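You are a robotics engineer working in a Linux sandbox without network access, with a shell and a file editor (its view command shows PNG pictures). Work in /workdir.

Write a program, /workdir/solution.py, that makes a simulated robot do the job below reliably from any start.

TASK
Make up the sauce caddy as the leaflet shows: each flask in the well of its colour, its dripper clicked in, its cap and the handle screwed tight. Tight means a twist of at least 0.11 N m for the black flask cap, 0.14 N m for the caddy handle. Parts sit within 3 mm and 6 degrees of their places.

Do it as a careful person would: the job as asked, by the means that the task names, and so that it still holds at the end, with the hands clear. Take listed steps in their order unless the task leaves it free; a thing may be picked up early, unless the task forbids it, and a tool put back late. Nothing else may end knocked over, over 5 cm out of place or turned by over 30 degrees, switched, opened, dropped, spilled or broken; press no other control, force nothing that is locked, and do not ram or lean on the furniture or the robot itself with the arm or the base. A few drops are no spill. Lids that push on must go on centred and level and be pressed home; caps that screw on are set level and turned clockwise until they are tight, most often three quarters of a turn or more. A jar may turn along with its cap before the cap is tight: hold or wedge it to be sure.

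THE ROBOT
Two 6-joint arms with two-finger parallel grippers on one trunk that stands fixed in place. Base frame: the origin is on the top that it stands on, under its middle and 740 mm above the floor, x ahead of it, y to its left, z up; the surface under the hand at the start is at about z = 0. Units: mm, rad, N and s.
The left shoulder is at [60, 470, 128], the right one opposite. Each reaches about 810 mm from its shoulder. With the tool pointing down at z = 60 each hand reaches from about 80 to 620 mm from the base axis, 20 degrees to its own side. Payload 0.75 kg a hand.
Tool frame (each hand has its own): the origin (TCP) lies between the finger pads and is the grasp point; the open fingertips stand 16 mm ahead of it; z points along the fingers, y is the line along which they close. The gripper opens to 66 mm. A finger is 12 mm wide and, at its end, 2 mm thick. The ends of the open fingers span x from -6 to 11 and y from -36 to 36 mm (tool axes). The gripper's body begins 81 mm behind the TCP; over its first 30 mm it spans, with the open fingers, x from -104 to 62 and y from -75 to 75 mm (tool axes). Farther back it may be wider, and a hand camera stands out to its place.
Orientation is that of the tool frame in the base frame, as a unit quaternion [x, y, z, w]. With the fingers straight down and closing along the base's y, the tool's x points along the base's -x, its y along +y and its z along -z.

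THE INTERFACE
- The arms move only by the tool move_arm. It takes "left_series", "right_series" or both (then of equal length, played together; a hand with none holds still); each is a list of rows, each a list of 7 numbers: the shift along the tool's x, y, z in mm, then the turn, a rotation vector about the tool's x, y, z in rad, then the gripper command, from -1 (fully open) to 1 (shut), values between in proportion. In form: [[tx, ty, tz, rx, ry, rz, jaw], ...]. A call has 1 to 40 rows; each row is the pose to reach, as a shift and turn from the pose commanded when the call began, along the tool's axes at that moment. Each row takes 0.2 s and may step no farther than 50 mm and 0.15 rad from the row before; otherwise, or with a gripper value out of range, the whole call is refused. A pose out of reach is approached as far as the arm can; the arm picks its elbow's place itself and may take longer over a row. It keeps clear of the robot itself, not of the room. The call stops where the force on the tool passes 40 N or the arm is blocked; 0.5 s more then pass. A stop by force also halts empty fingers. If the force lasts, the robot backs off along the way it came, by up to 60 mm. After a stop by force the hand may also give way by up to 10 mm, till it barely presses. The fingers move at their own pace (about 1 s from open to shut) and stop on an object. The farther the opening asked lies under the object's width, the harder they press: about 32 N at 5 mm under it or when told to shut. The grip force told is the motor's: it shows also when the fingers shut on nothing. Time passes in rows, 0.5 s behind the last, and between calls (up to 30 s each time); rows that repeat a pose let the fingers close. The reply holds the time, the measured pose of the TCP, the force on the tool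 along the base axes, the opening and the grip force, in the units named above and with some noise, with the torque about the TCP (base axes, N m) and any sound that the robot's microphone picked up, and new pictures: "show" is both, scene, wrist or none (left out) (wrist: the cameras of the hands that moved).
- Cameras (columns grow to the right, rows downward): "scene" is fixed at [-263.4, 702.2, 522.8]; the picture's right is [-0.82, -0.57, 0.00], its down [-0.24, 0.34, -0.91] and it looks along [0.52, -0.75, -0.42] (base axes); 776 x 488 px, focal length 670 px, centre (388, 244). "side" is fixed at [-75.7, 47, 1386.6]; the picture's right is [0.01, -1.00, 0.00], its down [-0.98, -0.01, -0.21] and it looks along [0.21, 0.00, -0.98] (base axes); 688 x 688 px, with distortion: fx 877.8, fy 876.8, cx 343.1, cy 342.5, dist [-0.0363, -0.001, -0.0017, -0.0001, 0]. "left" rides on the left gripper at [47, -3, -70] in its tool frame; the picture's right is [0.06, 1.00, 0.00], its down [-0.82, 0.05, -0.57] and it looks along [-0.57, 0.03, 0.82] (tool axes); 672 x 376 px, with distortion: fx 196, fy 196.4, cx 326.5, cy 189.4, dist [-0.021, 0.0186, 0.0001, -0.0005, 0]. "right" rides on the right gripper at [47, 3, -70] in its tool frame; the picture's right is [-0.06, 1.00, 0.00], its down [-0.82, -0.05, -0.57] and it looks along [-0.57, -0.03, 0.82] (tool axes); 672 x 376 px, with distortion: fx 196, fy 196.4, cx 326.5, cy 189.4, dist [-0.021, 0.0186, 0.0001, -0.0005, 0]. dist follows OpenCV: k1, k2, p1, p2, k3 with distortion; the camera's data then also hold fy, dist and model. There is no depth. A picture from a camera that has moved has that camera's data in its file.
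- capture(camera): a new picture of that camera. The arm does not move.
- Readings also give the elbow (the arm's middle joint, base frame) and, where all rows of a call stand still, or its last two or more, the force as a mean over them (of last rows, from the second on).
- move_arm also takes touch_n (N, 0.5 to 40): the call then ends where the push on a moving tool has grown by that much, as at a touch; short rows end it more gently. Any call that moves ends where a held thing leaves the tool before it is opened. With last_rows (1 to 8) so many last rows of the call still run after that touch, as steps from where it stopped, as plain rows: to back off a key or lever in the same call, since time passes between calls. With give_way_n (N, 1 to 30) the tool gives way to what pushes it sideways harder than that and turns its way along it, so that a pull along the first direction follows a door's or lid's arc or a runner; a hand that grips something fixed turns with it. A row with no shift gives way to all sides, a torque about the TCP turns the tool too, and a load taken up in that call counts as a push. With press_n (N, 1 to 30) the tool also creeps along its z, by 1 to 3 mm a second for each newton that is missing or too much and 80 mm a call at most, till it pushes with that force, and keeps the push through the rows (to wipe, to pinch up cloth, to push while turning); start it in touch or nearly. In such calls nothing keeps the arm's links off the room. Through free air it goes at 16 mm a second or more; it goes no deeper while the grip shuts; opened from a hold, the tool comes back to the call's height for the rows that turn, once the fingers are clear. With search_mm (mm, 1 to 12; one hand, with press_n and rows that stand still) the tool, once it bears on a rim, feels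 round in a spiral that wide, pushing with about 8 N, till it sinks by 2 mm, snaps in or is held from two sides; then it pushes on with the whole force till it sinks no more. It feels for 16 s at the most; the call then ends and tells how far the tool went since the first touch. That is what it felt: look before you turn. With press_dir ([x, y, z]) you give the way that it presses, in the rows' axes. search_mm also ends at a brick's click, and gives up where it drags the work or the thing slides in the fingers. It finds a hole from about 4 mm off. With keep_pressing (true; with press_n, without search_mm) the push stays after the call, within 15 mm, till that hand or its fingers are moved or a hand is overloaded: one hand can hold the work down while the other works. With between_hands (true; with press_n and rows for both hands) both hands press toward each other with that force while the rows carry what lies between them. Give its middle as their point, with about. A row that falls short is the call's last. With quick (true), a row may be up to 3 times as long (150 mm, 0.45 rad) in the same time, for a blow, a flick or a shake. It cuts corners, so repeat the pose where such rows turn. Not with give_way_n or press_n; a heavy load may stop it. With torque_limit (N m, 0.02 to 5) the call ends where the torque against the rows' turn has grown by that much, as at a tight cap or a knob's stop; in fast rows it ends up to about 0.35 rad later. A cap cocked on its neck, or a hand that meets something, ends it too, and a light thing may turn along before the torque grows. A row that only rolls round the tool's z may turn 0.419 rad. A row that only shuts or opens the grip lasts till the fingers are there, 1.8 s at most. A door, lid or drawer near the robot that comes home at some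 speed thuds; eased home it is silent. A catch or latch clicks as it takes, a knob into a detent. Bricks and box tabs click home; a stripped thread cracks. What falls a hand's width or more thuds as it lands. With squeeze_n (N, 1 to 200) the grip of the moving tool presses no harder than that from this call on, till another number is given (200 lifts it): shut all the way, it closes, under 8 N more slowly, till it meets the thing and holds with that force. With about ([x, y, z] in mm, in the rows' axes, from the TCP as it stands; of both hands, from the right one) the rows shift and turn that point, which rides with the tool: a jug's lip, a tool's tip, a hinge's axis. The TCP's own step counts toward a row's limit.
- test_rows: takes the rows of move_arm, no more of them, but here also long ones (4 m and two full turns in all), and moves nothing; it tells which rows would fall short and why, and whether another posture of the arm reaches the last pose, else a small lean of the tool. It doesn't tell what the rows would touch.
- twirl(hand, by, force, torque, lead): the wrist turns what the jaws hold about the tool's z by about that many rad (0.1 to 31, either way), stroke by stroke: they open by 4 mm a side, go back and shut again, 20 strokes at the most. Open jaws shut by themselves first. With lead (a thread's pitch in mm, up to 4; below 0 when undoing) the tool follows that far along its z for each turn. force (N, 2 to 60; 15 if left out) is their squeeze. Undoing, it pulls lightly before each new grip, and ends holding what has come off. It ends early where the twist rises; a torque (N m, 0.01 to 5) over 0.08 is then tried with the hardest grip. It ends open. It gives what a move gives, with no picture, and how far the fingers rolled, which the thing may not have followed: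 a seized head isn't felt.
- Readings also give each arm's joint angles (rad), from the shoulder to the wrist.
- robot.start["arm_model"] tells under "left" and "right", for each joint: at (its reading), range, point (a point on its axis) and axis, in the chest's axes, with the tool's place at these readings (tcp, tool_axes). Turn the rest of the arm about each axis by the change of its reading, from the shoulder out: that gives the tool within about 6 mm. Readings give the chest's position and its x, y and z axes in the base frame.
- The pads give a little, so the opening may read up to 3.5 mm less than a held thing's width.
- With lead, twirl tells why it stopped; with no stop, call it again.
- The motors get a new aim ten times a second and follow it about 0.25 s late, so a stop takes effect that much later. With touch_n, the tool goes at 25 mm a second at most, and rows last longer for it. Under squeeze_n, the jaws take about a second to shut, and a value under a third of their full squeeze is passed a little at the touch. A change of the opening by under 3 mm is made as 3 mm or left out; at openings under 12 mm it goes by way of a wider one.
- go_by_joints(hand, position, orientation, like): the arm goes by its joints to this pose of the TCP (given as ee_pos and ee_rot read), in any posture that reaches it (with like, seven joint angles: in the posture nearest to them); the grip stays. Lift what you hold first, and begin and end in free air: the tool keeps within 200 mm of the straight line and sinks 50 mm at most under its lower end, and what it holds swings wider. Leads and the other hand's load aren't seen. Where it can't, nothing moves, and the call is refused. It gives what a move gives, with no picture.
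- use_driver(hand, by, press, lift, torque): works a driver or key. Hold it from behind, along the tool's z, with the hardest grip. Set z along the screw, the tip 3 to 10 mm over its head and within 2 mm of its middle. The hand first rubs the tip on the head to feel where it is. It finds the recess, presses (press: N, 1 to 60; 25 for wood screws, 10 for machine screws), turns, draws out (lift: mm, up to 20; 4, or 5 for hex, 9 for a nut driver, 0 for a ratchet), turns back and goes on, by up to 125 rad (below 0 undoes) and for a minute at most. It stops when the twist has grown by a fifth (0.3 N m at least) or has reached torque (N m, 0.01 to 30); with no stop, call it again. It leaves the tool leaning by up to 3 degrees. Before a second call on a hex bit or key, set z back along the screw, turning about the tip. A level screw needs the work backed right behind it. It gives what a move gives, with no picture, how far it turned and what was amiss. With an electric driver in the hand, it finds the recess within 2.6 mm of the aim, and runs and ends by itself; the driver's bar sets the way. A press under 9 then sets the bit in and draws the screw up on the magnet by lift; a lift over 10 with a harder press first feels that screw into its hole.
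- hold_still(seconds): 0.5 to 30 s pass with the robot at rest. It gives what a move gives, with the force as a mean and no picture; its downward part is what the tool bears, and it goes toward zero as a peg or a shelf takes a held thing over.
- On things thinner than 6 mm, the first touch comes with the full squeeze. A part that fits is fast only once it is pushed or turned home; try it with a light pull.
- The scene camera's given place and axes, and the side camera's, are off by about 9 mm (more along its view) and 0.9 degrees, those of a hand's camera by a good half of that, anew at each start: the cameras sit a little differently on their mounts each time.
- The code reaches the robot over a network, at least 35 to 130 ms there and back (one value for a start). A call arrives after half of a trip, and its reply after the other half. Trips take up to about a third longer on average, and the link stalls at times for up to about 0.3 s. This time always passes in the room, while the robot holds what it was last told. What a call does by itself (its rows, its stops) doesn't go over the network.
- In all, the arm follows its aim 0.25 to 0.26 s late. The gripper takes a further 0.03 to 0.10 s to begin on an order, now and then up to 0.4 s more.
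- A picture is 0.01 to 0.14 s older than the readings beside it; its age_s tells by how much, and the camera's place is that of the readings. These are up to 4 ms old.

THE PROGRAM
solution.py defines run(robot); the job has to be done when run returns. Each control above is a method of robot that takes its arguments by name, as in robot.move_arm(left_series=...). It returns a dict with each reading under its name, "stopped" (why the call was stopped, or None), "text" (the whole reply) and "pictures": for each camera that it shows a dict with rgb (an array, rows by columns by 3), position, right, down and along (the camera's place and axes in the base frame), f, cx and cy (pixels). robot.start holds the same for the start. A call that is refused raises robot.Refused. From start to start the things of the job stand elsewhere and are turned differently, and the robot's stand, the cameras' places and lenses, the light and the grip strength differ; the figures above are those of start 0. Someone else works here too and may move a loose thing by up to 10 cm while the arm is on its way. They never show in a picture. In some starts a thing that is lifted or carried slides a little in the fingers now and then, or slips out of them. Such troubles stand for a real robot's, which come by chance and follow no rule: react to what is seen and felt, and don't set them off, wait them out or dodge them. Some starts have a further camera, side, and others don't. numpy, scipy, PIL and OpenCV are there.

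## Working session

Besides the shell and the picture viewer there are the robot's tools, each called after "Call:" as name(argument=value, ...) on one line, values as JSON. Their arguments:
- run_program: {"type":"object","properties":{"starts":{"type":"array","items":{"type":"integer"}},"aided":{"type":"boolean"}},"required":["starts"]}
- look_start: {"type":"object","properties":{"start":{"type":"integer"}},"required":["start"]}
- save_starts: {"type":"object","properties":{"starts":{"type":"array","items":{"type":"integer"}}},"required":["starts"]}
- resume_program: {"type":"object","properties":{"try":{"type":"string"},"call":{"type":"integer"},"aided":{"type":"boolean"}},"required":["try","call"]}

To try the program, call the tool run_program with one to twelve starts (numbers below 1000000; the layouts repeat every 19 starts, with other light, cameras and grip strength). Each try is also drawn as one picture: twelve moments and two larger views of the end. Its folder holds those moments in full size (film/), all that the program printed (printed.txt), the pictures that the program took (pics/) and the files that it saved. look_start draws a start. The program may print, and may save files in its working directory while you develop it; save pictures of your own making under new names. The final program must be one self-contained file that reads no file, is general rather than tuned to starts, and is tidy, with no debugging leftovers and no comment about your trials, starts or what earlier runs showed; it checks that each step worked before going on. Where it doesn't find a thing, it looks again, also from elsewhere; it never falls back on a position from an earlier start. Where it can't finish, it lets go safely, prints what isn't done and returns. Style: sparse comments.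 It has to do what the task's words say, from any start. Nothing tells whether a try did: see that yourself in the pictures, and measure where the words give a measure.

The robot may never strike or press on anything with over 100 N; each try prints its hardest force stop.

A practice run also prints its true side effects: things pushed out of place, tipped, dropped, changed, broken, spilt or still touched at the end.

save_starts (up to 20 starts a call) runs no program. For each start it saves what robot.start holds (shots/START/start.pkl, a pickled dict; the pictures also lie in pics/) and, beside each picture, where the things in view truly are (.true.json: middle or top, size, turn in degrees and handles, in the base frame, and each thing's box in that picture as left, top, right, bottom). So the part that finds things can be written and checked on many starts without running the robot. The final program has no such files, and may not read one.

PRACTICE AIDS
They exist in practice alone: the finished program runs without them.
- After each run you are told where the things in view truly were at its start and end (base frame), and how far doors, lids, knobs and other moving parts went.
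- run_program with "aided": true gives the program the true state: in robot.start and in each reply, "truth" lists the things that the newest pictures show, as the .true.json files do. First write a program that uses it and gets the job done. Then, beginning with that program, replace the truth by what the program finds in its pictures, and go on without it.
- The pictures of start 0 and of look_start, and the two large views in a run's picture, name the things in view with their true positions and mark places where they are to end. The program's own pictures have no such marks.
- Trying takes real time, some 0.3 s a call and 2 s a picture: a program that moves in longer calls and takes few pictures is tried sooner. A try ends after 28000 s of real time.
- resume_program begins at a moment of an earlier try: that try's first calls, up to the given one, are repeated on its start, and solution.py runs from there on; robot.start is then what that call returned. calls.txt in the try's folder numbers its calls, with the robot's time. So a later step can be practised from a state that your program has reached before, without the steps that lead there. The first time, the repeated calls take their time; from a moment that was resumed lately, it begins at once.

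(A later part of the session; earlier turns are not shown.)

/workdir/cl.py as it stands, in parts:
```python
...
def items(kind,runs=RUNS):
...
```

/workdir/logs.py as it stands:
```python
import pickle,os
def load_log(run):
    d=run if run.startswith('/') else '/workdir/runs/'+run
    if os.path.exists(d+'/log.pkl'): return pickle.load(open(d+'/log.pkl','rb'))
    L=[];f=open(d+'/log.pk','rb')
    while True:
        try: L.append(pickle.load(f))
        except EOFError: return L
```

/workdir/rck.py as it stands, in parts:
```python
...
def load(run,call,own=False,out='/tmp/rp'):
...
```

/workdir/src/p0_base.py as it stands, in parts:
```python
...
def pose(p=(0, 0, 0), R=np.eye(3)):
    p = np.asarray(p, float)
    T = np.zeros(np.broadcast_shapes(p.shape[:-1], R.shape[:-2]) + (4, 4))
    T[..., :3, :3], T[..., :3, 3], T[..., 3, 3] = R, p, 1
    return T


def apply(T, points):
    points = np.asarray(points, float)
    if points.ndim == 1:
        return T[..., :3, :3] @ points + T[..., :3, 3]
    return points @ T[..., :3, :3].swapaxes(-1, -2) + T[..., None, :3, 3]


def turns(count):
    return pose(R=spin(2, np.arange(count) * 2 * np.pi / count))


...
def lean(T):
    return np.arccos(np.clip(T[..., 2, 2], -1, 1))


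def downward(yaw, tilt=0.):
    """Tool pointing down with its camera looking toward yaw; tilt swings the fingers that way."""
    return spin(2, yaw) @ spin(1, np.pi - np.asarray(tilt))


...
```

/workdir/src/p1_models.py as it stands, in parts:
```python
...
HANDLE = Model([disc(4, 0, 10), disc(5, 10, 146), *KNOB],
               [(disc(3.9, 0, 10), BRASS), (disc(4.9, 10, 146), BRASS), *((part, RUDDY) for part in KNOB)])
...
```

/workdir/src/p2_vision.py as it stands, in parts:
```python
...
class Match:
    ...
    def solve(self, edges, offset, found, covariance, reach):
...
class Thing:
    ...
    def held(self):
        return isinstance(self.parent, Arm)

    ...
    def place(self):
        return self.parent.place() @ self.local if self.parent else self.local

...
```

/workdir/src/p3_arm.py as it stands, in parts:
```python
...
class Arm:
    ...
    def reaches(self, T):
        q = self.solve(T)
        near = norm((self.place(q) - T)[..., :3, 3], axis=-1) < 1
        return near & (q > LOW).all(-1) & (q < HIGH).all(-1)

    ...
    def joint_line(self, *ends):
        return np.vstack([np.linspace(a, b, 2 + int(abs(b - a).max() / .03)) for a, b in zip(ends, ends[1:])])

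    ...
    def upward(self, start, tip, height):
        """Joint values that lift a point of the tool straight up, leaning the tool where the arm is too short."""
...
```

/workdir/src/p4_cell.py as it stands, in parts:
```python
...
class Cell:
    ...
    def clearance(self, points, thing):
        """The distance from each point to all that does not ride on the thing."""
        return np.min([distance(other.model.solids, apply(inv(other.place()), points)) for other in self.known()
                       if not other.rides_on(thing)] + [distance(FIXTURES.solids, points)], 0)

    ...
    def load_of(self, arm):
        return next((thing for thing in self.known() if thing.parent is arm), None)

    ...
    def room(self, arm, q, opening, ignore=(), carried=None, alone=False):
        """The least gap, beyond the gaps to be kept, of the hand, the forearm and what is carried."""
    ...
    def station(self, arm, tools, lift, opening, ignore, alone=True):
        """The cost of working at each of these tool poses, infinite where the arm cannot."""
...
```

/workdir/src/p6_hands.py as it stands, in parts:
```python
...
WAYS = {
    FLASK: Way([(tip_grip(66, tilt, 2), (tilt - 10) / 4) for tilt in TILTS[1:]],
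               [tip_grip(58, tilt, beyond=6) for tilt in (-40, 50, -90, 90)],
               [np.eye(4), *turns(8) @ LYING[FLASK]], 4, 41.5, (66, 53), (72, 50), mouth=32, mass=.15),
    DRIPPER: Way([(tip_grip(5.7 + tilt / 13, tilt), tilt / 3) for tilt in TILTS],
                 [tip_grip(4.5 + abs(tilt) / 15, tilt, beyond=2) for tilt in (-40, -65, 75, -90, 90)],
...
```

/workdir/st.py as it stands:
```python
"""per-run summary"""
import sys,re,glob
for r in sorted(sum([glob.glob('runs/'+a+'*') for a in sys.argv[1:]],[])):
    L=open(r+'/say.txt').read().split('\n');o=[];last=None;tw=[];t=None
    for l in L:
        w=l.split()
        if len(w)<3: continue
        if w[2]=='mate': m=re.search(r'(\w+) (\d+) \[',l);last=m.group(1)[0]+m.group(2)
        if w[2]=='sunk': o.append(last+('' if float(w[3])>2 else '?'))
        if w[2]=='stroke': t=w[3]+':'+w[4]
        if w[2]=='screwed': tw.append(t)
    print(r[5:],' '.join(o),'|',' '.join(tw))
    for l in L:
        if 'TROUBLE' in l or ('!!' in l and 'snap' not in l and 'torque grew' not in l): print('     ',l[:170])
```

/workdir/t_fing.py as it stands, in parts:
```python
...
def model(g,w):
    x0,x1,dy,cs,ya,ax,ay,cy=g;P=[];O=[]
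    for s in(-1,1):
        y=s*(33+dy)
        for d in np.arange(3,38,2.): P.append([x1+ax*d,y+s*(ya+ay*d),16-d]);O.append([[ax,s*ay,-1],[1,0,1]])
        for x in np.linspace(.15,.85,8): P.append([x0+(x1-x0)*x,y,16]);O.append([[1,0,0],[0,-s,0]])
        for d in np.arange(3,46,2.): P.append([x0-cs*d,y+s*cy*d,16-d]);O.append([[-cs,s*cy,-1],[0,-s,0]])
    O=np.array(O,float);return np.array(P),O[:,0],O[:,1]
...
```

```bash
cd /workdir && python st.py 036 | cut -c1-220; cat rck.py see.py
```

```text
036_start75 f0 f0 f0 | 
      46 106s !! None heard: thud
      49 112s TROUBLE place_flask something has slipped out of the left hand < place_flask:1596 fetch:1581 _take:1776 rise:707 follow:664
      155 295s TROUBLE place_flask the green flask is not where it was < place_flask:1596 fetch:1583 relay:1438 _take:1770 take:1303 need:1296
      207 394s TROUBLE take_stock the green flask cannot be found < take_stock:1659 find_again:1208
      212 417s TROUBLE place_flask the green flask is not where it was < place_flask:1596 fetch:1583 relay:1438 _take:1770 take:1303 need:1296
      269 539s TROUBLE place_flask the green flask is not where it was < place_flask:1596 fetch:1583 relay:1438 _take:1770 take:1303 need:1296
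      296 594s TROUBLE place_flask the green flask is not where it was < place_flask:1596 fetch:1583 relay:1438 _take:1770 take:1303 need:1296
      323 649s TROUBLE place_flask the green flask is not where it was < place_flask:1596 fetch:1583 relay:1438 _take:1770 take:1303 need:1296
      380 770s TROUBLE place_flask the green flask is not where it was < place_flask:1596 fetch:1583 relay:1438 _take:1770 take:1303 need:1296
      437 895s TROUBLE place_flask the green flask is not where it was < place_flask:1596 fetch:1583 relay:1438 _take:1770 take:1303 need:1296
      489 995s TROUBLE take_stock the green flask cannot be found < take_stock:1659 find_again:1208
      494 1014s TROUBLE place_flask the green flask is not where it was < place_flask:1596 fetch:1583 relay:1438 _take:1770 take:1303 need:1296
      546 1112s TROUBLE take_stock the green flask cannot be found < take_stock:1659 find_again:1208
036_start81 f0 f1 f0 f0 d0 d0 d7 | 
      97 204s !! None heard: thud
      100 210s TROUBLE place_flask something has slipped out of the right hand < place_flask:1596 fetch:1581 _take:1776 rise:707 follow:664
      202 407s !! None heard: thud
      205 412s TROUBLE click_dripper something has slipped out of the right hand < click_dripper:1605 fetch:1581 _take:1776 rise:707 follow:664
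      359 687s TROUBLE click_dripper the dripper is out of reach < click_dripper:1605 fetch:1583 relay:1435
      382 747s TROUBLE click_dripper the dripper is out of reach < click_dripper:1605 fetch:1583 relay:1435
      405 808s TROUBLE click_dripper the dripper is out of reach < click_dripper:1605 fetch:1583 relay:1435
      428 868s TROUBLE click_dripper the dripper is out of reach < click_dripper:1605 fetch:1583 relay:1435
      451 932s TROUBLE click_dripper the dripper is out of reach < click_dripper:1605 fetch:1583 relay:1435
      474 992s TROUBLE click_dripper the dripper is out of reach < click_dripper:1605 fetch:1583 relay:1435
      497 1050s TROUBLE click_dripper the dripper is out of reach < click_dripper:1605 fetch:1583 relay:1435
      520 1120s TROUBLE click_dripper the dripper is out of reach < click_dripper:1605 fetch:1583 relay:1435
036_start84 f0 f0 f0 f0 d0 d0 d0 d0 c0 c0 c0 | 100:0.22 99:0.21 100:0.29
      43 101s !! None heard: thud
      46 106s TROUBLE place_flask something has slipped out of the left hand < place_flask:1596 fetch:1581 _take:1776 rise:707 follow:664
      260 445s TROUBLE click_dripper something has slipped out of the right hand < click_dripper:1605 fetch:1581 _take:1776 rise:707 follow:664
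      436 797s !! None heard: thud
      439 802s TROUBLE screw_cap something has slipped out of the right hand < screw_cap:1618 fetch:1581 _take:1776 rise:707 follow:664
      650 1247s TROUBLE screw_cap no free way for the right arm < screw_cap:1619 mate:1349 travel:946 route:939
      650 1247s TROUBLE take_stock no free way for the right arm < take_stock:1659 find_again:1203 sweep:958 travel:944 park:952 travel:946 route:939
      650 1247s TROUBLE screw_cap no free way for the right arm < screw_cap:1619 mate:1349 travel:946 route:939
      650 1247s TROUBLE take_stock no free way for the right arm < take_stock:1659 find_again:1203 sweep:958 travel:944 park:952 travel:946 route:939
      650 1247s TROUBLE tidy_up no free way for the right arm < tidy_up:1676 set_down:1414 travel:946 route:939
      650 1247s TROUBLE take_stock no free way for the right arm < take_stock:1659 find_again:1203 sweep:958 travel:944 park:952 travel:946 route:939
      650 1247s TROUBLE screw_cap no free way for the right arm < screw_cap:1619 mate:1349 travel:946 route:939
      650 1247s TROUBLE take_stock no free way for the right arm < take_stock:1659 find_again:1203 sweep:958 travel:944 park:952 travel:946 route:939
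      650 1247s TROUBLE screw_cap no free way for the right arm < screw_cap:1619 mate:1349 travel:946 route:939
      650 1247s TROUBLE take_stock no free way for the right arm < take_stock:1659 find_again:1203 sweep:958 travel:944 park:952 travel:946 route:939
      650 1247s TROUBLE tidy_up no free way for the right arm < tidy_up:1676 set_down:1414 travel:946 route:939
      650 1247s TROUBLE take_stock no free way for the right arm < take_stock:1659 find_again:1203 sweep:958 travel:944 park:952 travel:946 route:939
      650 1247s TROUBLE screw_cap no free way for the right arm < screw_cap:1619 mate:1349 travel:946 route:939
      650 1247s TROUBLE take_stock no free way for the right arm < take_stock:1659 find_again:1203 sweep:958 travel:944 park:952 travel:946 route:939
036_start86 f0 f2 f0 f0 f0 d0 d0 d0 d0 c0 c0 c0 | 99:0.18 100:0.2 103:0.255
      68 135s !! None heard: thud
      71 140s TROUBLE place_flask something has slipped out of the left hand < place_flask:1596 fetch:1581 _take:1776 rise:707 follow:664
      131 255s TROUBLE place_flask the green flask does not sit right < place_flask:1600 confirm:1593
      298 515s TROUBLE click_dripper something has slipped out of the right hand < click_dripper:1605 fetch:1581 _take:1776 rise:707 follow:664
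      547 992s !! None heard: thud
      550 997s TROUBLE screw_cap something has slipped out of the right hand < screw_cap:1618 fetch:1581 _take:1776 rise:707 follow:664
      655 1210s TROUBLE screw_cap the cap is out of reach < screw_cap:1618 fetch:1583 relay:1435
      678 1275s TROUBLE screw_cap the cap is out of reach < screw_cap:1618 fetch:1583 relay:1435
      701 1338s TROUBLE screw_cap the cap is out of reach < screw_cap:1618 fetch:1583 relay:1435
      724 1398s TROUBLE screw_cap the cap is out of reach < screw_cap:1618 fetch:1583 relay:1435
      747 1459s TROUBLE screw_cap the cap is out of reach < screw_cap:1618 fetch:1583 relay:1435
      770 1522s TROUBLE screw_cap the cap is out of reach < screw_cap:1618 fetch:1583 relay:1435
      793 1580s TROUBLE screw_cap the cap is out of reach < screw_cap:1618 fetch:1583 relay:1435
      816 1638s TROUBLE screw_cap the cap is out of reach < screw_cap:1618 fetch:1583 relay:1435
036_start88 f0 f0 f0 | 
      44 109s !! None heard: thud
      47 114s TROUBLE place_flask something has slipped out of the left hand < place_flask:1596 fetch:1581 _take:1776 rise:707 follow:664
      144 286s TROUBLE place_flask the green flask is not where it was < place_flask:1596 fetch:1583 relay:1438 _take:1770 take:1303 need:1296
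      171 347s TROUBLE place_flask the green flask is not where it was < place_flask:1596 fetch:1581 _take:1770 take:1303 need:1296
      198 407s TROUBLE place_flask the green flask is not where it was < place_flask:1596 fetch:1581 _take:1770 take:1303 need:1296
      225 469s TROUBLE place_flask the green flask is not where it was < place_flask:1596 fetch:1581 _take:1770 take:1303 need:1296
      252 528s TROUBLE place_flask the green flask is not where it was < place_flask:1596 fetch:1581 _take:1770 take:1303 need:1296
      279 587s TROUBLE place_flask the green flask is not where it was < place_flask:1596 fetch:1581 _take:1770 take:1303 need:1296
      306 651s TROUBLE place_flask the green flask is not where it was < place_flask:1596 fetch:1581 _take:1770 take:1303 need:1296
      333 711s TROUBLE place_flask the green flask is not where it was < place_flask:1596 fetch:1581 _take:1770 take:1303 need:1296
036_start93 f0 f0 f0 | 
      42 95s !! None heard: thud
      45 100s TROUBLE place_flask something has slipped out of the right hand < place_flask:1596 fetch:1581 _take:1776 rise:707 follow:664
      143 261s TROUBLE place_flask the yellow flask is out of reach < place_flask:1596 fetch:1583 relay:1435
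      165 302s TROUBLE place_flask the yellow flask is out of reach < place_flask:1596 fetch:1583 relay:1435
      188 349s TROUBLE place_flask the yellow flask is out of reach < place_flask:1596 fetch:1583 relay:1435
      211 395s TROUBLE place_flask the yellow flask is out of reach < place_flask:1596 fetch:1583 relay:1435
      234 443s TROUBLE place_flask the yellow flask is out of reach < place_flask:1596 fetch:1583 relay:1435
      257 489s TROUBLE place_flask the yellow flask is out of reach < place_flask:1596 fetch:1583 relay:1435
      280 535s TROUBLE place_flask the yellow flask is out of reach < place_flask:1596 fetch:1583 relay:1435
      303 582s TROUBLE place_flask the yellow flask is out of reach < place_flask:1596 fetch:1583 relay:1435
"""rck.py: load(run, call) -> Dev restored at a checkpoint, with a fake robot replaying the log"""
import sys,os,pickle
from logs import load_log
def load(run,call,own=False,out='/tmp/rp'):
    g={};exec(open('/workdir/runs/%s/solution.py'%run if own else '/workdir/solution.py').read(),g)
    np=g['np'];L=load_log(run);os.makedirs(out,exist_ok=True);os.chdir(out)
    class Fake:
        Refused=KeyError
        def __init__(s): s.start=L[0][2] if 'left' in L[0][2].get('pictures',{}) and 'right' in L[0][2]['pictures'] else pickle.load(open('/workdir/shots/0/start.pkl','rb'));s.n=call;s.t=0;s.truth=[];s.stop=1e9
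        def __getattr__(s,name):
            def f(**k):
                def jaw(k): return [v[0][6] for n,v in k.items() if n.endswith('_series')]
                if s.n>=s.stop or s.n+1>=len(L): raise SystemExit
                if name=='move_arm' and (L[s.n+1][0]!=name or not np.allclose(jaw(L[s.n+1][1]),jaw(k))):
                    j=s.n+1
                    while L[j][0]==name and not np.allclose(jaw(L[j][1]),jaw(k)): j+=1
                    if L[j][0]!=name:
                        j=s.n
                        while L[j][0]!=name: j-=1
                        return L[j][2]
                    s.n=j;return L[j][2]
                s.n+=1
                while L[s.n][0]!=name:
                    s.n+=1
                s.t=L[s.n][2].get('t',s.t);s.truth=L[s.n][2].get('truth') or s.truth
                return L[s.n][2]
            return f
    c=g['Dev'](Fake());c.dump=lambda:None
    if call: c.restore('/workdir/runs/%s/ck/%d.ck'%(run,call))
    return g,c,L
def overlay(g,c,s,things=None,crop=(150,0,520,376),k=2):
    import cv2;np=g['np'];inv=g['inv']
    im=cv2.resize(s.rgb[:,:,::-1],None,fx=k,fy=k,interpolation=cv2.INTER_CUBIC);arm=s.arm;view=inv(arm.place(s.q)@arm.eye())
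    for t in things or c.known():
        E=g['Edges'](s,t.model,view@t.place(),[(view@o.place(),o.model) for o in c.known(t)])
        for u in E.u: im[tuple(np.clip(np.round(u*k+(k-1)/2).astype(int)[::-1],0,np.array(im.shape[:2])-1))]=(255,255,0)
    return im[crop[1]*k:crop[3]*k,crop[0]*k:crop[2]*k].copy()
def watch(g,c,calls,fn):
    """calls fn(call, shot, things) after each look at these calls"""
    def look(arm,*things):
        keep=[];old=arm.shoot
        arm.shoot=lambda:keep.append(old()) or keep[0]
        out=type(c).look(c,arm,*things);del arm.shoot
        if c.robot.n in calls: fn(c.robot.n,keep[0],things)
        if c.robot.n>=max(calls): raise SystemExit
        return out
    c.look=look
def go(c):
    try: c.work()
    except SystemExit: pass
import sys,cv2,numpy as np
from logs import load_log
def tile(ims,out,cols=3):
    cols=min(cols,len(ims))
    while len(ims)%cols: ims.append(0*ims[0])
    cv2.imwrite(out,np.vstack([np.hstack(ims[i:i+cols]) for i in range(0,len(ims),cols)]))
if __name__=='__main__':
    a=sys.argv[1:];crop=(150,0,520,376);s=1.2;cols=3
    if a[0].startswith('c='): v=list(map(float,a.pop(0)[2:].split(',')));crop=list(map(int,v[:4]));s=v[4];cols=int(v[5]) if len(v)>5 else 3
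    ims=[]
    for x in a:
        if '_' in x: L=load_log(x);continue
        c=int(x)
        while L[c][0]!='capture': c-=1
        im=list(L[c][2]['pictures'].values())[0]['rgb'][crop[1]:crop[3],crop[0]:crop[2],::-1];im=cv2.resize(im,None,fx=s,fy=s,interpolation=cv2.INTER_CUBIC);cv2.putText(im,str(c),(5,20),0,.7,(0,255,255),2);ims.append(im)
    tile(ims,'/tmp/m.png',cols)
```

```bash
cd /workdir && export OMP_NUM_THREADS=1 OPENBLAS_NUM_THREADS=1; grep -v -E ' look | miss |   find' runs/036_start84/say.txt | sed -n '/^6[0-4][0-9] /p' | cut -c1-200 | tail -12; cat > t_84.py <<'E'
from rck import *
g,c,L=load('036_start84',650);globals().update(g)
arm=c.arms[1];held=c.load_of(arm);print(arm.q,arm.place(),held.local,held.place())
print('room',c.room(arm,arm.q[None],arm.opening,carried=(held.model,held.local)))
for h in (70,120,170,240):
    leg=arm.upward(arm.place(),held.local[:3,3],h);print(h,leg[-1],c.room(arm,leg,arm.opening,carried=(held.model,held.local)).round())
goal=arm.solve(pose((270,-440,310),downward(0)));print(goal)
path=arm.joint_line(leg[-1],goal);print(c.room(arm,path,arm.opening,carried=(held.model,held.local)).round(), abs(np.diff(leg,axis=0)).max(0))
E
python t_84.py
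```

```text
606 1136s    turn 33 96 0.24 26.0 [3.  6.1 5.5] [ 0.08  0.31 -0.  ] None
607 1137s  stroke 96 0 0.085 [  0.07  -0.07 111.77]
613 1152s !! stopped in row 3 (right hand): the torque grew by the amount asked; the commanded pose is now the measured one
613 1152s    turn 3 98 -0.06 26.2 [-1.7 -3.8 -2.7] [-2.29  0.19 -0.22] stopped in row 3 (right hand): the torque grew by the amount asked; the commanded pose is now the measured one
614 1153s    turn 4 99 0.5 26.7 [-2.1 -3.9 -1.9] [-1.65  0.69 -0.06] None
615 1155s    turn 5 100 0.37 27.6 [-1.9 -3.5 -1.3] [-1.41  0.85  0.05] None
616 1156s  stroke 100 0.29 0.08 [ -0.02  -0.05 111.3 ]
618 1157s screwed [ -0.03   0.   111.26] 1.103
618 1157s OK screw_cap
618 1157s fetch cap red flask inf None
618 1157s relay cap 179.72 right 140.0 [   0.      1.      0.03  140.   -115.99   13.74] 34.496 32.614
637 1221s fetch cap red flask 19.238 ('right', np.float64(50.0))
[ 1.44  0.66  1.31 -0.21  1.88 -0.1 ] [[  0.03  -1.     0.02 135.88]
 [ -0.78  -0.03  -0.62 -92.54]
 [  0.62   0.    -0.79  64.95]
 [  0.     0.     0.     1.  ]] [[-0.61  0.16 -0.77 15.28]
 [ 0.26  0.97 -0.01  0.08]
 [ 0.75 -0.21 -0.63 22.5 ]
 [ 0.    0.    0.    1.  ]] [[  -0.26   -0.96   -0.03  136.67]
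 [   0.01   -0.03    1.   -118.46]
 [  -0.96    0.26    0.02   56.75]
 [   0.      0.      0.      1.  ]]
room [-1.24]
70 [ 1.44  0.58  1.2  -0.21  2.07 -0.13] [-1. -1. -1. -1. -1.  2.  2.  3.  7.  9. 11. 14. 18. 23.]
120 [ 1.45  0.56  1.07 -0.23  2.22 -0.15] [-1. -1. -1. -1. -1.  2.  2.  3.  8.  9. 11. 15. 19. 23. 23. 23. 23. 23. 23. 23. 23. 23. 23.]
170 [ 1.45  0.57  0.89 -0.25  2.39 -0.18] [-1. -1. -1. -1. -0.  2.  2.  4.  8.  9. 12. 16. 21. 23. 23. 23. 23. 23. 23. 23. 23. 23. 23. 23. 23. 23. 23. 23. 23. 23. 23.]
240 [ 1.45  0.65  0.46 -0.32  2.65 -0.27] [-1. -1. -1. -1. -0.  2.  2.  5.  8.  9. 13. 17. 21. 23. 23. 23. 23. 23. 23. 23. 23. 23. 23. 23. 23. 23. 23. 23. 23. 23. 23. 23. 23. 23. 23. 23. 23. 23. 23. 23. 23. 22. 21.]
[ 0.18 -0.45  1.74 -0.09  1.88  0.22]
[ 21.  34.  48.  61.  74.  88. 101. 113. 126. 139. 151. 155. 155. 155. 155. 155. 155. 155. 155. 155. 155. 155. 155. 155. 155. 155. 155. 155. 155. 155. 155. 155. 155. 155. 155. 155. 155. 155. 155.
 155. 155. 155. 155. 150.] [0.   0.02 0.06 0.02 0.04 0.02]
```

```bash
cd /workdir && export OMP_NUM_THREADS=1 OPENBLAS_NUM_THREADS=1; python see.py c=100,0,570,376,1.3,2 036_start75 155 269 036_start88 144 036_start93 143; python - <<'E'
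from logs import load_log
for r,c in (('036_start75',155),('036_start88',144),('036_start93',143),('036_start81',359),('036_start86',655)):
    L=load_log(r)
    seen={}
    for e in L[:c+1]:
        for t in e[2].get('truth') or []: seen[t.get('name')]=t
    print(r)
    for n,t in seen.items():
        if r[-2:] in('75','88') and 'green' in n and 'flask' in n or r[-2:]=='93' and ('yellow' in n or 'holder' in n) or r[-2:]=='81' and 'drip' in n or r[-2:]=='86' and ('cap' in n or 'holder' in n): print('  ',{k:v for k,v in t.items() if k not in('box',)})
    del L
E
```

```text
036_start75
   {'name': 'green sauce flask', 'centre': [247.0, 325.0, 27.0], 'size': [42.0, 42.0, 124.0], 'yaw': -132.0, 'tilt': 90, 'foot_top_z': [-3.0, 57.0]}
036_start88
   {'name': 'green sauce flask', 'centre': [65.0, 269.0, 27.0], 'size': [42.0, 42.0, 124.0], 'yaw': -68.0, 'tilt': 90, 'foot_top_z': [-3.0, 57.0]}
036_start93
   {'name': 'yellow sauce flask', 'centre': [422.0, -100.0, 24.0], 'size': [42.0, 42.0, 124.0], 'yaw': -6.0, 'tilt': 90, 'foot_top_z': [-1.0, 48.0]}
   {'name': 'dripper holder', 'centre': [378.0, -149.0, 15.0], 'size': [208.0, 56.0, 30.0], 'yaw': -88.0, 'tilt': 0, 'foot_top_z': [0.0, 30.0]}
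036_start81
   {'name': 'white dripper', 'centre': [284.0, -113.0, 136.0], 'size': [21.0, 21.0, 23.0], 'yaw': -25.0, 'tilt': 0, 'foot_top_z': [124.0, 147.0]}
   {'name': 'dripper holder', 'centre': [305.0, -298.0, 15.0], 'size': [208.0, 56.0, 30.0], 'yaw': -66.0, 'tilt': 0, 'foot_top_z': [0.0, 30.0]}
036_start86
   {'name': 'black flask cap', 'centre': [359.0, 18.0, 135.0], 'size': [29.0, 29.0, 32.0], 'yaw': 63.0, 'tilt': 0, 'foot_top_z': [119.0, 152.0]}
   {'name': 'dripper holder', 'centre': [200.0, -266.0, 15.0], 'size': [208.0, 56.0, 30.0], 'yaw': -97.0, 'tilt': 0, 'foot_top_z': [0.0, 30.0]}
```

View /tmp/m.png

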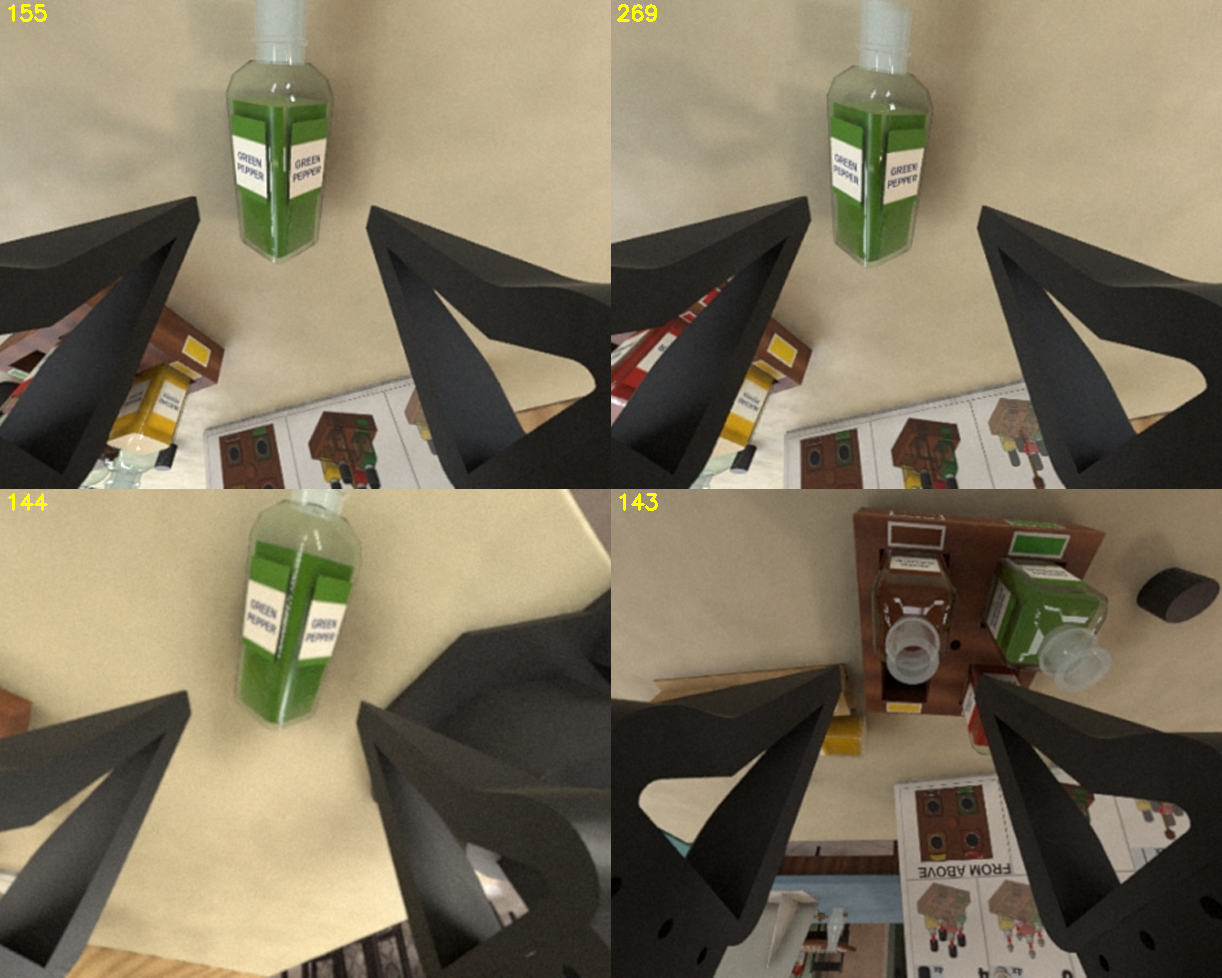

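```bash
cd /workdir && export OMP_NUM_THREADS=1 OPENBLAS_NUM_THREADS=1; cat > t_84.py <<'E'
from rck import *
import sys
for run,call in (('036_start81',359),('036_start86',655),('036_start93',143)):
    g,c,L=load(run,call);globals().update(g);del L
    t=[t for t in c.things if t.model in WAYS and not t.parent and t.model is not HANDLE and lean(t.local)>.3][0]
    print(run,t.name,t.place()[:3,3],t.place()[:3,2],'clear',c.clearance(apply(t.place(),t.model.middle),t))
    way=WAYS[t.model]
    for op in (way.spread[0],way.width+9):
      for ig in ([t],[]):
        for arm in c.arms:
            o=[]
            for grip,cost in way.grips+way.spares:
                tools=t.place()@way.turns@grip
                cs=c.station(arm,tools,way.lifts[0],op,ig)
                o.append('%d/%d'%((cs<np.inf).sum(),arm.reaches(tools).sum()))
            print('  ',op,len(ig),arm.name,*o)
E
python t_84.py;  grep -v -E ' look | miss |   find' runs/036_start81/say.txt | sed -n '/^[23][0-9][0-9] /p' | cut -c1-200 | head -50
```

```text
<function run at 0x7ff8796f7600> dripper [ 455.29 -277.59   10.76] [ 0.88  0.16 -0.44] clear 40.384379931906274
   32 1 left 0/0 0/0 0/0 0/0 0/0 0/0 0/0 0/0 0/0 0/0 0/0
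   32 1 right 0/0 0/0 0/0 0/0 0/0 0/0 0/0 0/1 0/7 0/11 0/12
   32 0 left 0/0 0/0 0/0 0/0 0/0 0/0 0/0 0/0 0/0 0/0 0/0
   32 0 right 0/0 0/0 0/0 0/0 0/0 0/0 0/0 0/1 0/7 0/11 0/12
   19.5 1 left 0/0 0/0 0/0 0/0 0/0 0/0 0/0 0/0 0/0 0/0 0/0
   19.5 1 right 0/0 0/0 0/0 0/0 0/0 0/0 0/0 0/1 0/7 0/11 0/12
   19.5 0 left 0/0 0/0 0/0 0/0 0/0 0/0 0/0 0/0 0/0 0/0 0/0
   19.5 0 right 0/0 0/0 0/0 0/0 0/0 0/0 0/0 0/1 0/7 0/11 0/12
<function run at 0x7ff8762e91c0> cap [ 145.42 -255.02   13.82] [ 0.39  0.92 -0.01] clear 18.935279098591316
   56 1 left 0/0 0/9 0/9 0/5 0/5 0/5 0/5 0/5 0/0 0/0 0/0 0/0
   56 1 right 0/0 0/9 0/11 0/12 0/13 0/13 0/12 0/13 0/16 0/17 0/16 0/13
   56 0 left 0/0 0/9 0/9 0/5 0/5 0/5 0/5 0/5 0/0 0/0 0/0 0/0
   56 0 right 0/0 0/9 0/11 0/12 0/13 0/13 0/12 0/13 0/16 0/17 0/16 0/13
   36.5 1 left 0/0 0/9 0/9 0/5 0/5 0/5 0/5 0/5 0/0 0/0 0/0 0/0
   36.5 1 right 0/0 0/9 0/11 0/12 0/13 0/13 0/12 0/13 1/16 1/17 0/16 0/13
   36.5 0 left 0/0 0/9 0/9 0/5 0/5 0/5 0/5 0/5 0/0 0/0 0/0 0/0
   36.5 0 right 0/0 0/9 0/11 0/12 0/13 0/13 0/12 0/13 1/16 1/17 0/16 0/13
<function run at 0x7ff874c96ac0> yellow flask [434.75 -41.14  21.01] [-0.17 -0.99  0.  ] clear 26.531817887330757
   66 1 left 0/0 0/0 0/0 0/0 0/0 0/0 0/0 0/0 0/0
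   66 1 right 0/4 0/4 0/3 0/2 0/3 0/2 0/3 0/2 0/2
   66 0 left 0/0 0/0 0/0 0/0 0/0 0/0 0/0 0/0 0/0
   66 0 right 0/4 0/4 0/3 0/2 0/3 0/2 0/3 0/2 0/2
   50.5 1 left 0/0 0/0 0/0 0/0 0/0 0/0 0/0 0/0 0/0
   50.5 1 right 0/4 0/4 0/3 0/2 0/3 0/2 0/3 0/2 0/2
   50.5 0 left 0/0 0/0 0/0 0/0 0/0 0/0 0/0 0/0 0/0
   50.5 0 right 0/4 0/4 0/3 0/2 0/3 0/2 0/3 0/2 0/2
202 407s !! None heard: thud
204 411s FUMBLE dripper 70
205 412s TROUBLE click_dripper something has slipped out of the right hand < click_dripper:1605 fetch:1581 _take:1776 rise:707 follow:664
238 476s OK take_stock
238 476s fetch dripper red flask 5.591 ('right', np.float64(0.0))
258 526s mate dripper 0 [-0.17  0.56  4.12] [-0.75  0.07 -5.1 ] [1.1 1.6 2.1]
259 526s sunk 5.416
261 530s !! None heard: snap
261 530s press 12 [-0.58 -0.3  -1.92] [-0.5 -2.5 11.1] True None
265 535s confirm dripper [-0.21  0.05 -1.08] 0.201
265 535s OK click_dripper
265 535s fetch dripper yellow flask 5.261 ('right', np.float64(0.0))
284 564s mate dripper 0 [0.05 0.55 4.67] [-0.17  0.34 -4.56] [-0.4  1.1  3.7]
285 564s sunk 4.494
288 570s !! None heard: snap
288 570s press 18 [-0.14 -0.53 -3.15] [-0.1 -0.2 18.7] True None
292 575s confirm dripper [-0.13  0.07  0.5 ] 0.288
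292 575s OK click_dripper
292 575s fetch dripper brown flask 5.236 ('right', np.float64(0.0))
311 604s mate dripper 0 [-0.15  0.53  3.58] [-0.05  0.87  1.33] [4.9 7.9 8.3]
321 625s mate dripper 1 [-0.04  0.63  4.06] [-0.    1.08  1.19] [4.5 7.7 7.6]
325 631s mate dripper 2 [0.27 0.35 1.89] [0.5  0.09 1.11] [5. 9. 7.]
331 642s mate dripper 3 [0.32 0.41 3.25] [1.37 2.47 1.27] [0.3 0.4 8.2]
335 648s mate dripper 4 [-0.55  0.35  4.11] [-0.04  1.67  1.15] [ 2.8  5.6 13.1]
339 654s mate dripper 5 [ 0.52 -0.26  5.3 ] [0.89 0.37 1.03] [ 1.4  6.3 13.1]
345 665s mate dripper 6 [-0.51  1.25  2.82] [-0.64  3.27  1.19] [4.7 8.  7.4]
350 674s mate dripper 7 [-0.64 -0.95  3.85] [-0.67 -0.92 -2.86] [2.5 6.8 2.5]
351 676s mate dripper 7 [-0.64 -0.95  3.85] [-0.39 -0.85 -5.89] [4.  8.  7.8]
352 676s sunk 5.119
355 681s !! None heard: snap
355 681s press 18 [-0.27 -0.3  -1.38] [ 0.4  3.7 19.6] True None
359 687s confirm dripper [-0.25  0.01 -0.94] 0.194
359 687s OK click_dripper
359 687s fetch dripper green flask inf None
359 687s TROUBLE click_dripper the dripper is out of reach < click_dripper:1605 fetch:1583 relay:1435
382 747s OK take_stock
382 747s fetch dripper green flask inf None
382 747s TROUBLE click_dripper the dripper is out of reach < click_dripper:1605 fetch:1583 relay:1435
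```

```bash
cd /workdir && cat build.py sub.py && grep -n -E 'say|note\(|\.log\(|def log|allowed =|thing\.match|before = \(' src/*.py | cut -c1-140; awk 'length>120' src/*.py | wc -l; cat t_plan.py | head -60
```

```text
import sys,glob
parts=sorted(glob.glob('src/p*.py'))
s=''.join(open(f).read() for f in parts)
for f in sys.argv[1:]: s+='\n\n'+open(f).read()
open('solution.py','w').write(s.rstrip()+'\n')
compile(s,'solution.py','exec')
def sub(f,a,b):
    f='/workdir/'+f;s=open(f).read();assert s.count(a)==1,(f,a,s.count(a));open(f,'w').write(s.replace(a,b))
def between(f,a,b,new):
    f='/workdir/'+f;s=open(f).read();assert s.count(a)==1,(a,s.count(a));i=s.index(a);j=s.index(b,i) if b else len(s);open(f,'w').write(s[:i]+new+s[j:]);return s[i:j]
src/p3_arm.py:171:    def log(self, *words):
src/p3_arm.py:178:            self.log('miss', self.name, miss, self.doubt)
src/p4_cell.py:85:            thing.match = match
src/p4_cell.py:99:        allowed = None
src/p4_cell.py:107:                    allowed = slack
src/p4_cell.py:109:        self.note(group, best, allowed)
src/p4_cell.py:112:    def note(self, thing, best, allowed):
src/p4_cell.py:115:    def say(self, *words):
src/p5_find.py:15:    logs = np.log(image + .03)
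src/p5_find.py:109:        allowed = self.clearance(TABLE + 10 * Z, thing) > 0
src/p5_find.py:116:                self.say_find(thing, place, share)
src/p5_find.py:128:    def say_find(self, thing, place, share):
src/p5_find.py:183:        self.say_find(thing, place, share)
src/p6_hands.py:148:            before = (thing.place() - base.place() @ seat)[:3, 3]
src/p6_hands.py:151:                self.say('mate', thing.name, attempt, before - way.mouth * Z, apply(arm.place(), foot) - apply(goal(way.
src/p6_hands.py:158:                self.say('sunk', depth())
src/p6_hands.py:180:        self.say('press', force, gone, arm.force(), snapped, stopped)
src/p6_hands.py:227:        self.say('relay', thing.name, np.degrees(lean(places[0])), arm.name, 180 - np.degrees(lean(grip)), places[best][
src/p6_hands.py:287:        self.say('strokes', thing.name, arm.name, 180 - np.degrees(lean(grip)), len(run))
src/p6_hands.py:316:                self.say('   turn', at, turned, arm.twist(), arm.opening, arm.force(), (arm.place() - path[reached - not
src/p6_hands.py:331:            self.say(' stroke', turned, twist, np.median(idle), thing.local[:3, 3])
src/p6_hands.py:334:        self.say('screwed', thing.local[:3, 3], np.degrees(lean(thing.local)))
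src/p7_job.py:33:            self.say('fetch', part.name, base.name, _, arm and (arm.name, 180 - np.degrees(lean(grip))))
src/p7_job.py:45:        self.say('confirm', part.name, (part.local - seat)[:3, 3], np.degrees(lean(part.local)))
20
exec(open('solution.py').read())
import json,glob
class R: Refused=Exception
def truth(n):
    T={}
    for f in glob.glob('shots/%d/pics/*.true.json'%n):
        for t in json.load(open(f))['things']:
            T.setdefault((t['name'],)+tuple(np.round(np.array(t['centre'][:2])/25)),t)
    return list(T.values())
def truth_pose(t):
    return pose([*t['centre'][:2],0],spin(2,np.radians(t['yaw'])))
def from_truth(c,truth):
    caps=iter(c.caps);dr=iter(c.drippers)
    for t in truth:
        n=t['name'];T=truth_pose(t)
        if n=='sauce caddy': c.caddy.put(T,level(.4,.006))
        elif 'sauce flask' in n: c.flasks[n.split()[0]].put(T,level(.5,.01))
        elif 'cap' in n: next(caps).put(T,level(.5,.001))
        elif n=='dripper holder':
            c.holder.put(T,level(.5,.006))
            for x,d in zip(SOCKETS,c.drippers): d.put(x,level(.3,.001),c.holder)
        elif n=='leaflet': c.leaflet.put(T@pose((0,-96,0),spin(0,-.47)),level(1,.01))
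        elif n=='caddy handle':
            R=spin(2,np.radians(t['yaw']))@spin(0,np.radians(t['tilt']));c.handle.put(pose(t['centre'],R)@pose((0,0,-86.5)),level(1,.02,.01,.5))

def _follow(a,path,**k): a.q=a.aimed=np.array(path[-1])
def _grip(a,o,**k): a.opening=o or J.width;a.gripped=0;a.load=0
Arm.follow=_follow;Arm.grip=_grip;Arm.settle=lambda *a,**k:None
class J(Job):
    def look(s,*a): return []
    def take(s,arm,thing,grip): J.width=WAYS[thing.model].width;super().take(arm,thing,grip);J.width=28
    def say(s,*w):
        if w[0]=='fetch': s.out.append('%s%d(%.0f)'%(w[4][0][0],w[4][1]+.5,w[3]) if w[4] else '--')
        if w[0]=='relay': s.out.append('RELAY[%d %s%d -> %d,%d lean%d h%.0f o%.0f]'%(w[2],w[3][0],w[4]+.5,w[5][3],w[5][4],np.degrees(np.arccos(w[5][2])),w[6],w[7]))
    def leave(s,arm,part,base,seat):
        way=WAYS[part.model];turn,cost=s.ends(arm,part,base.place()@seat,inv(part.local),1)
        if cost==np.inf: s.out.append('NOMATE')
        s.travel(arm,above(base.place()@seat@turn@inv(part.local),way.lifts[1]));part.put(seat,np.zeros(6),base);s.done.add(part)
def fresh(n):
    r=R();r.start=pickle.load(open('shots/%d/start.pkl'%n,'rb'));c=J(r);from_truth(c,truth(n));c.out=[]
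    for a in c.arms: a.q=a.solve(pose((270,440*a.side,310),downward(0)))
    return c
def skip(c,parts):
    for p in parts: b,seat=c.seats(p)[0];p.put(seat,np.zeros(6),b);c.done.add(p)
def handle(c):
    h=c.handle;(caddy,seat),=c.seats(h);out=c.out
    arm,grip,run_=c.strokes(h,apply(caddy.place(),seat[:3,3]));out.append('S%s%d/%d'%(arm.name[0],180.5-np.degrees(lean(grip)),len(run_)-2))
    giver=c.other(arm);meeting = pose((280, 0, 310), spin(0, -arm.side * np.pi / 4)) @ pose((0, 0, -160))
    for _ in range(3):
        p=c.plan(h,h.place(),meeting,[giver]);out.append('c%.0f'%p[0])
        if p[0]<20: break
        c.relay(h,meeting,[giver])
    c.take(giver,h,p[2]);c.pass_handle(giver,meeting,grip);c.tidy_up();out.append('laid')
if __name__=='__main__':
  mode=sys.argv[1];rng=np.random.default_rng(1)
  for n in map(int,sys.argv[2:]):
    c=fresh(n);t0=time.time();groups=[list(c.flasks.values()),c.drippers,c.caps];k='fdch'.index(mode[0])
    try:
        for g in groups[:k]: skip(c,g)
        if k==3:
```

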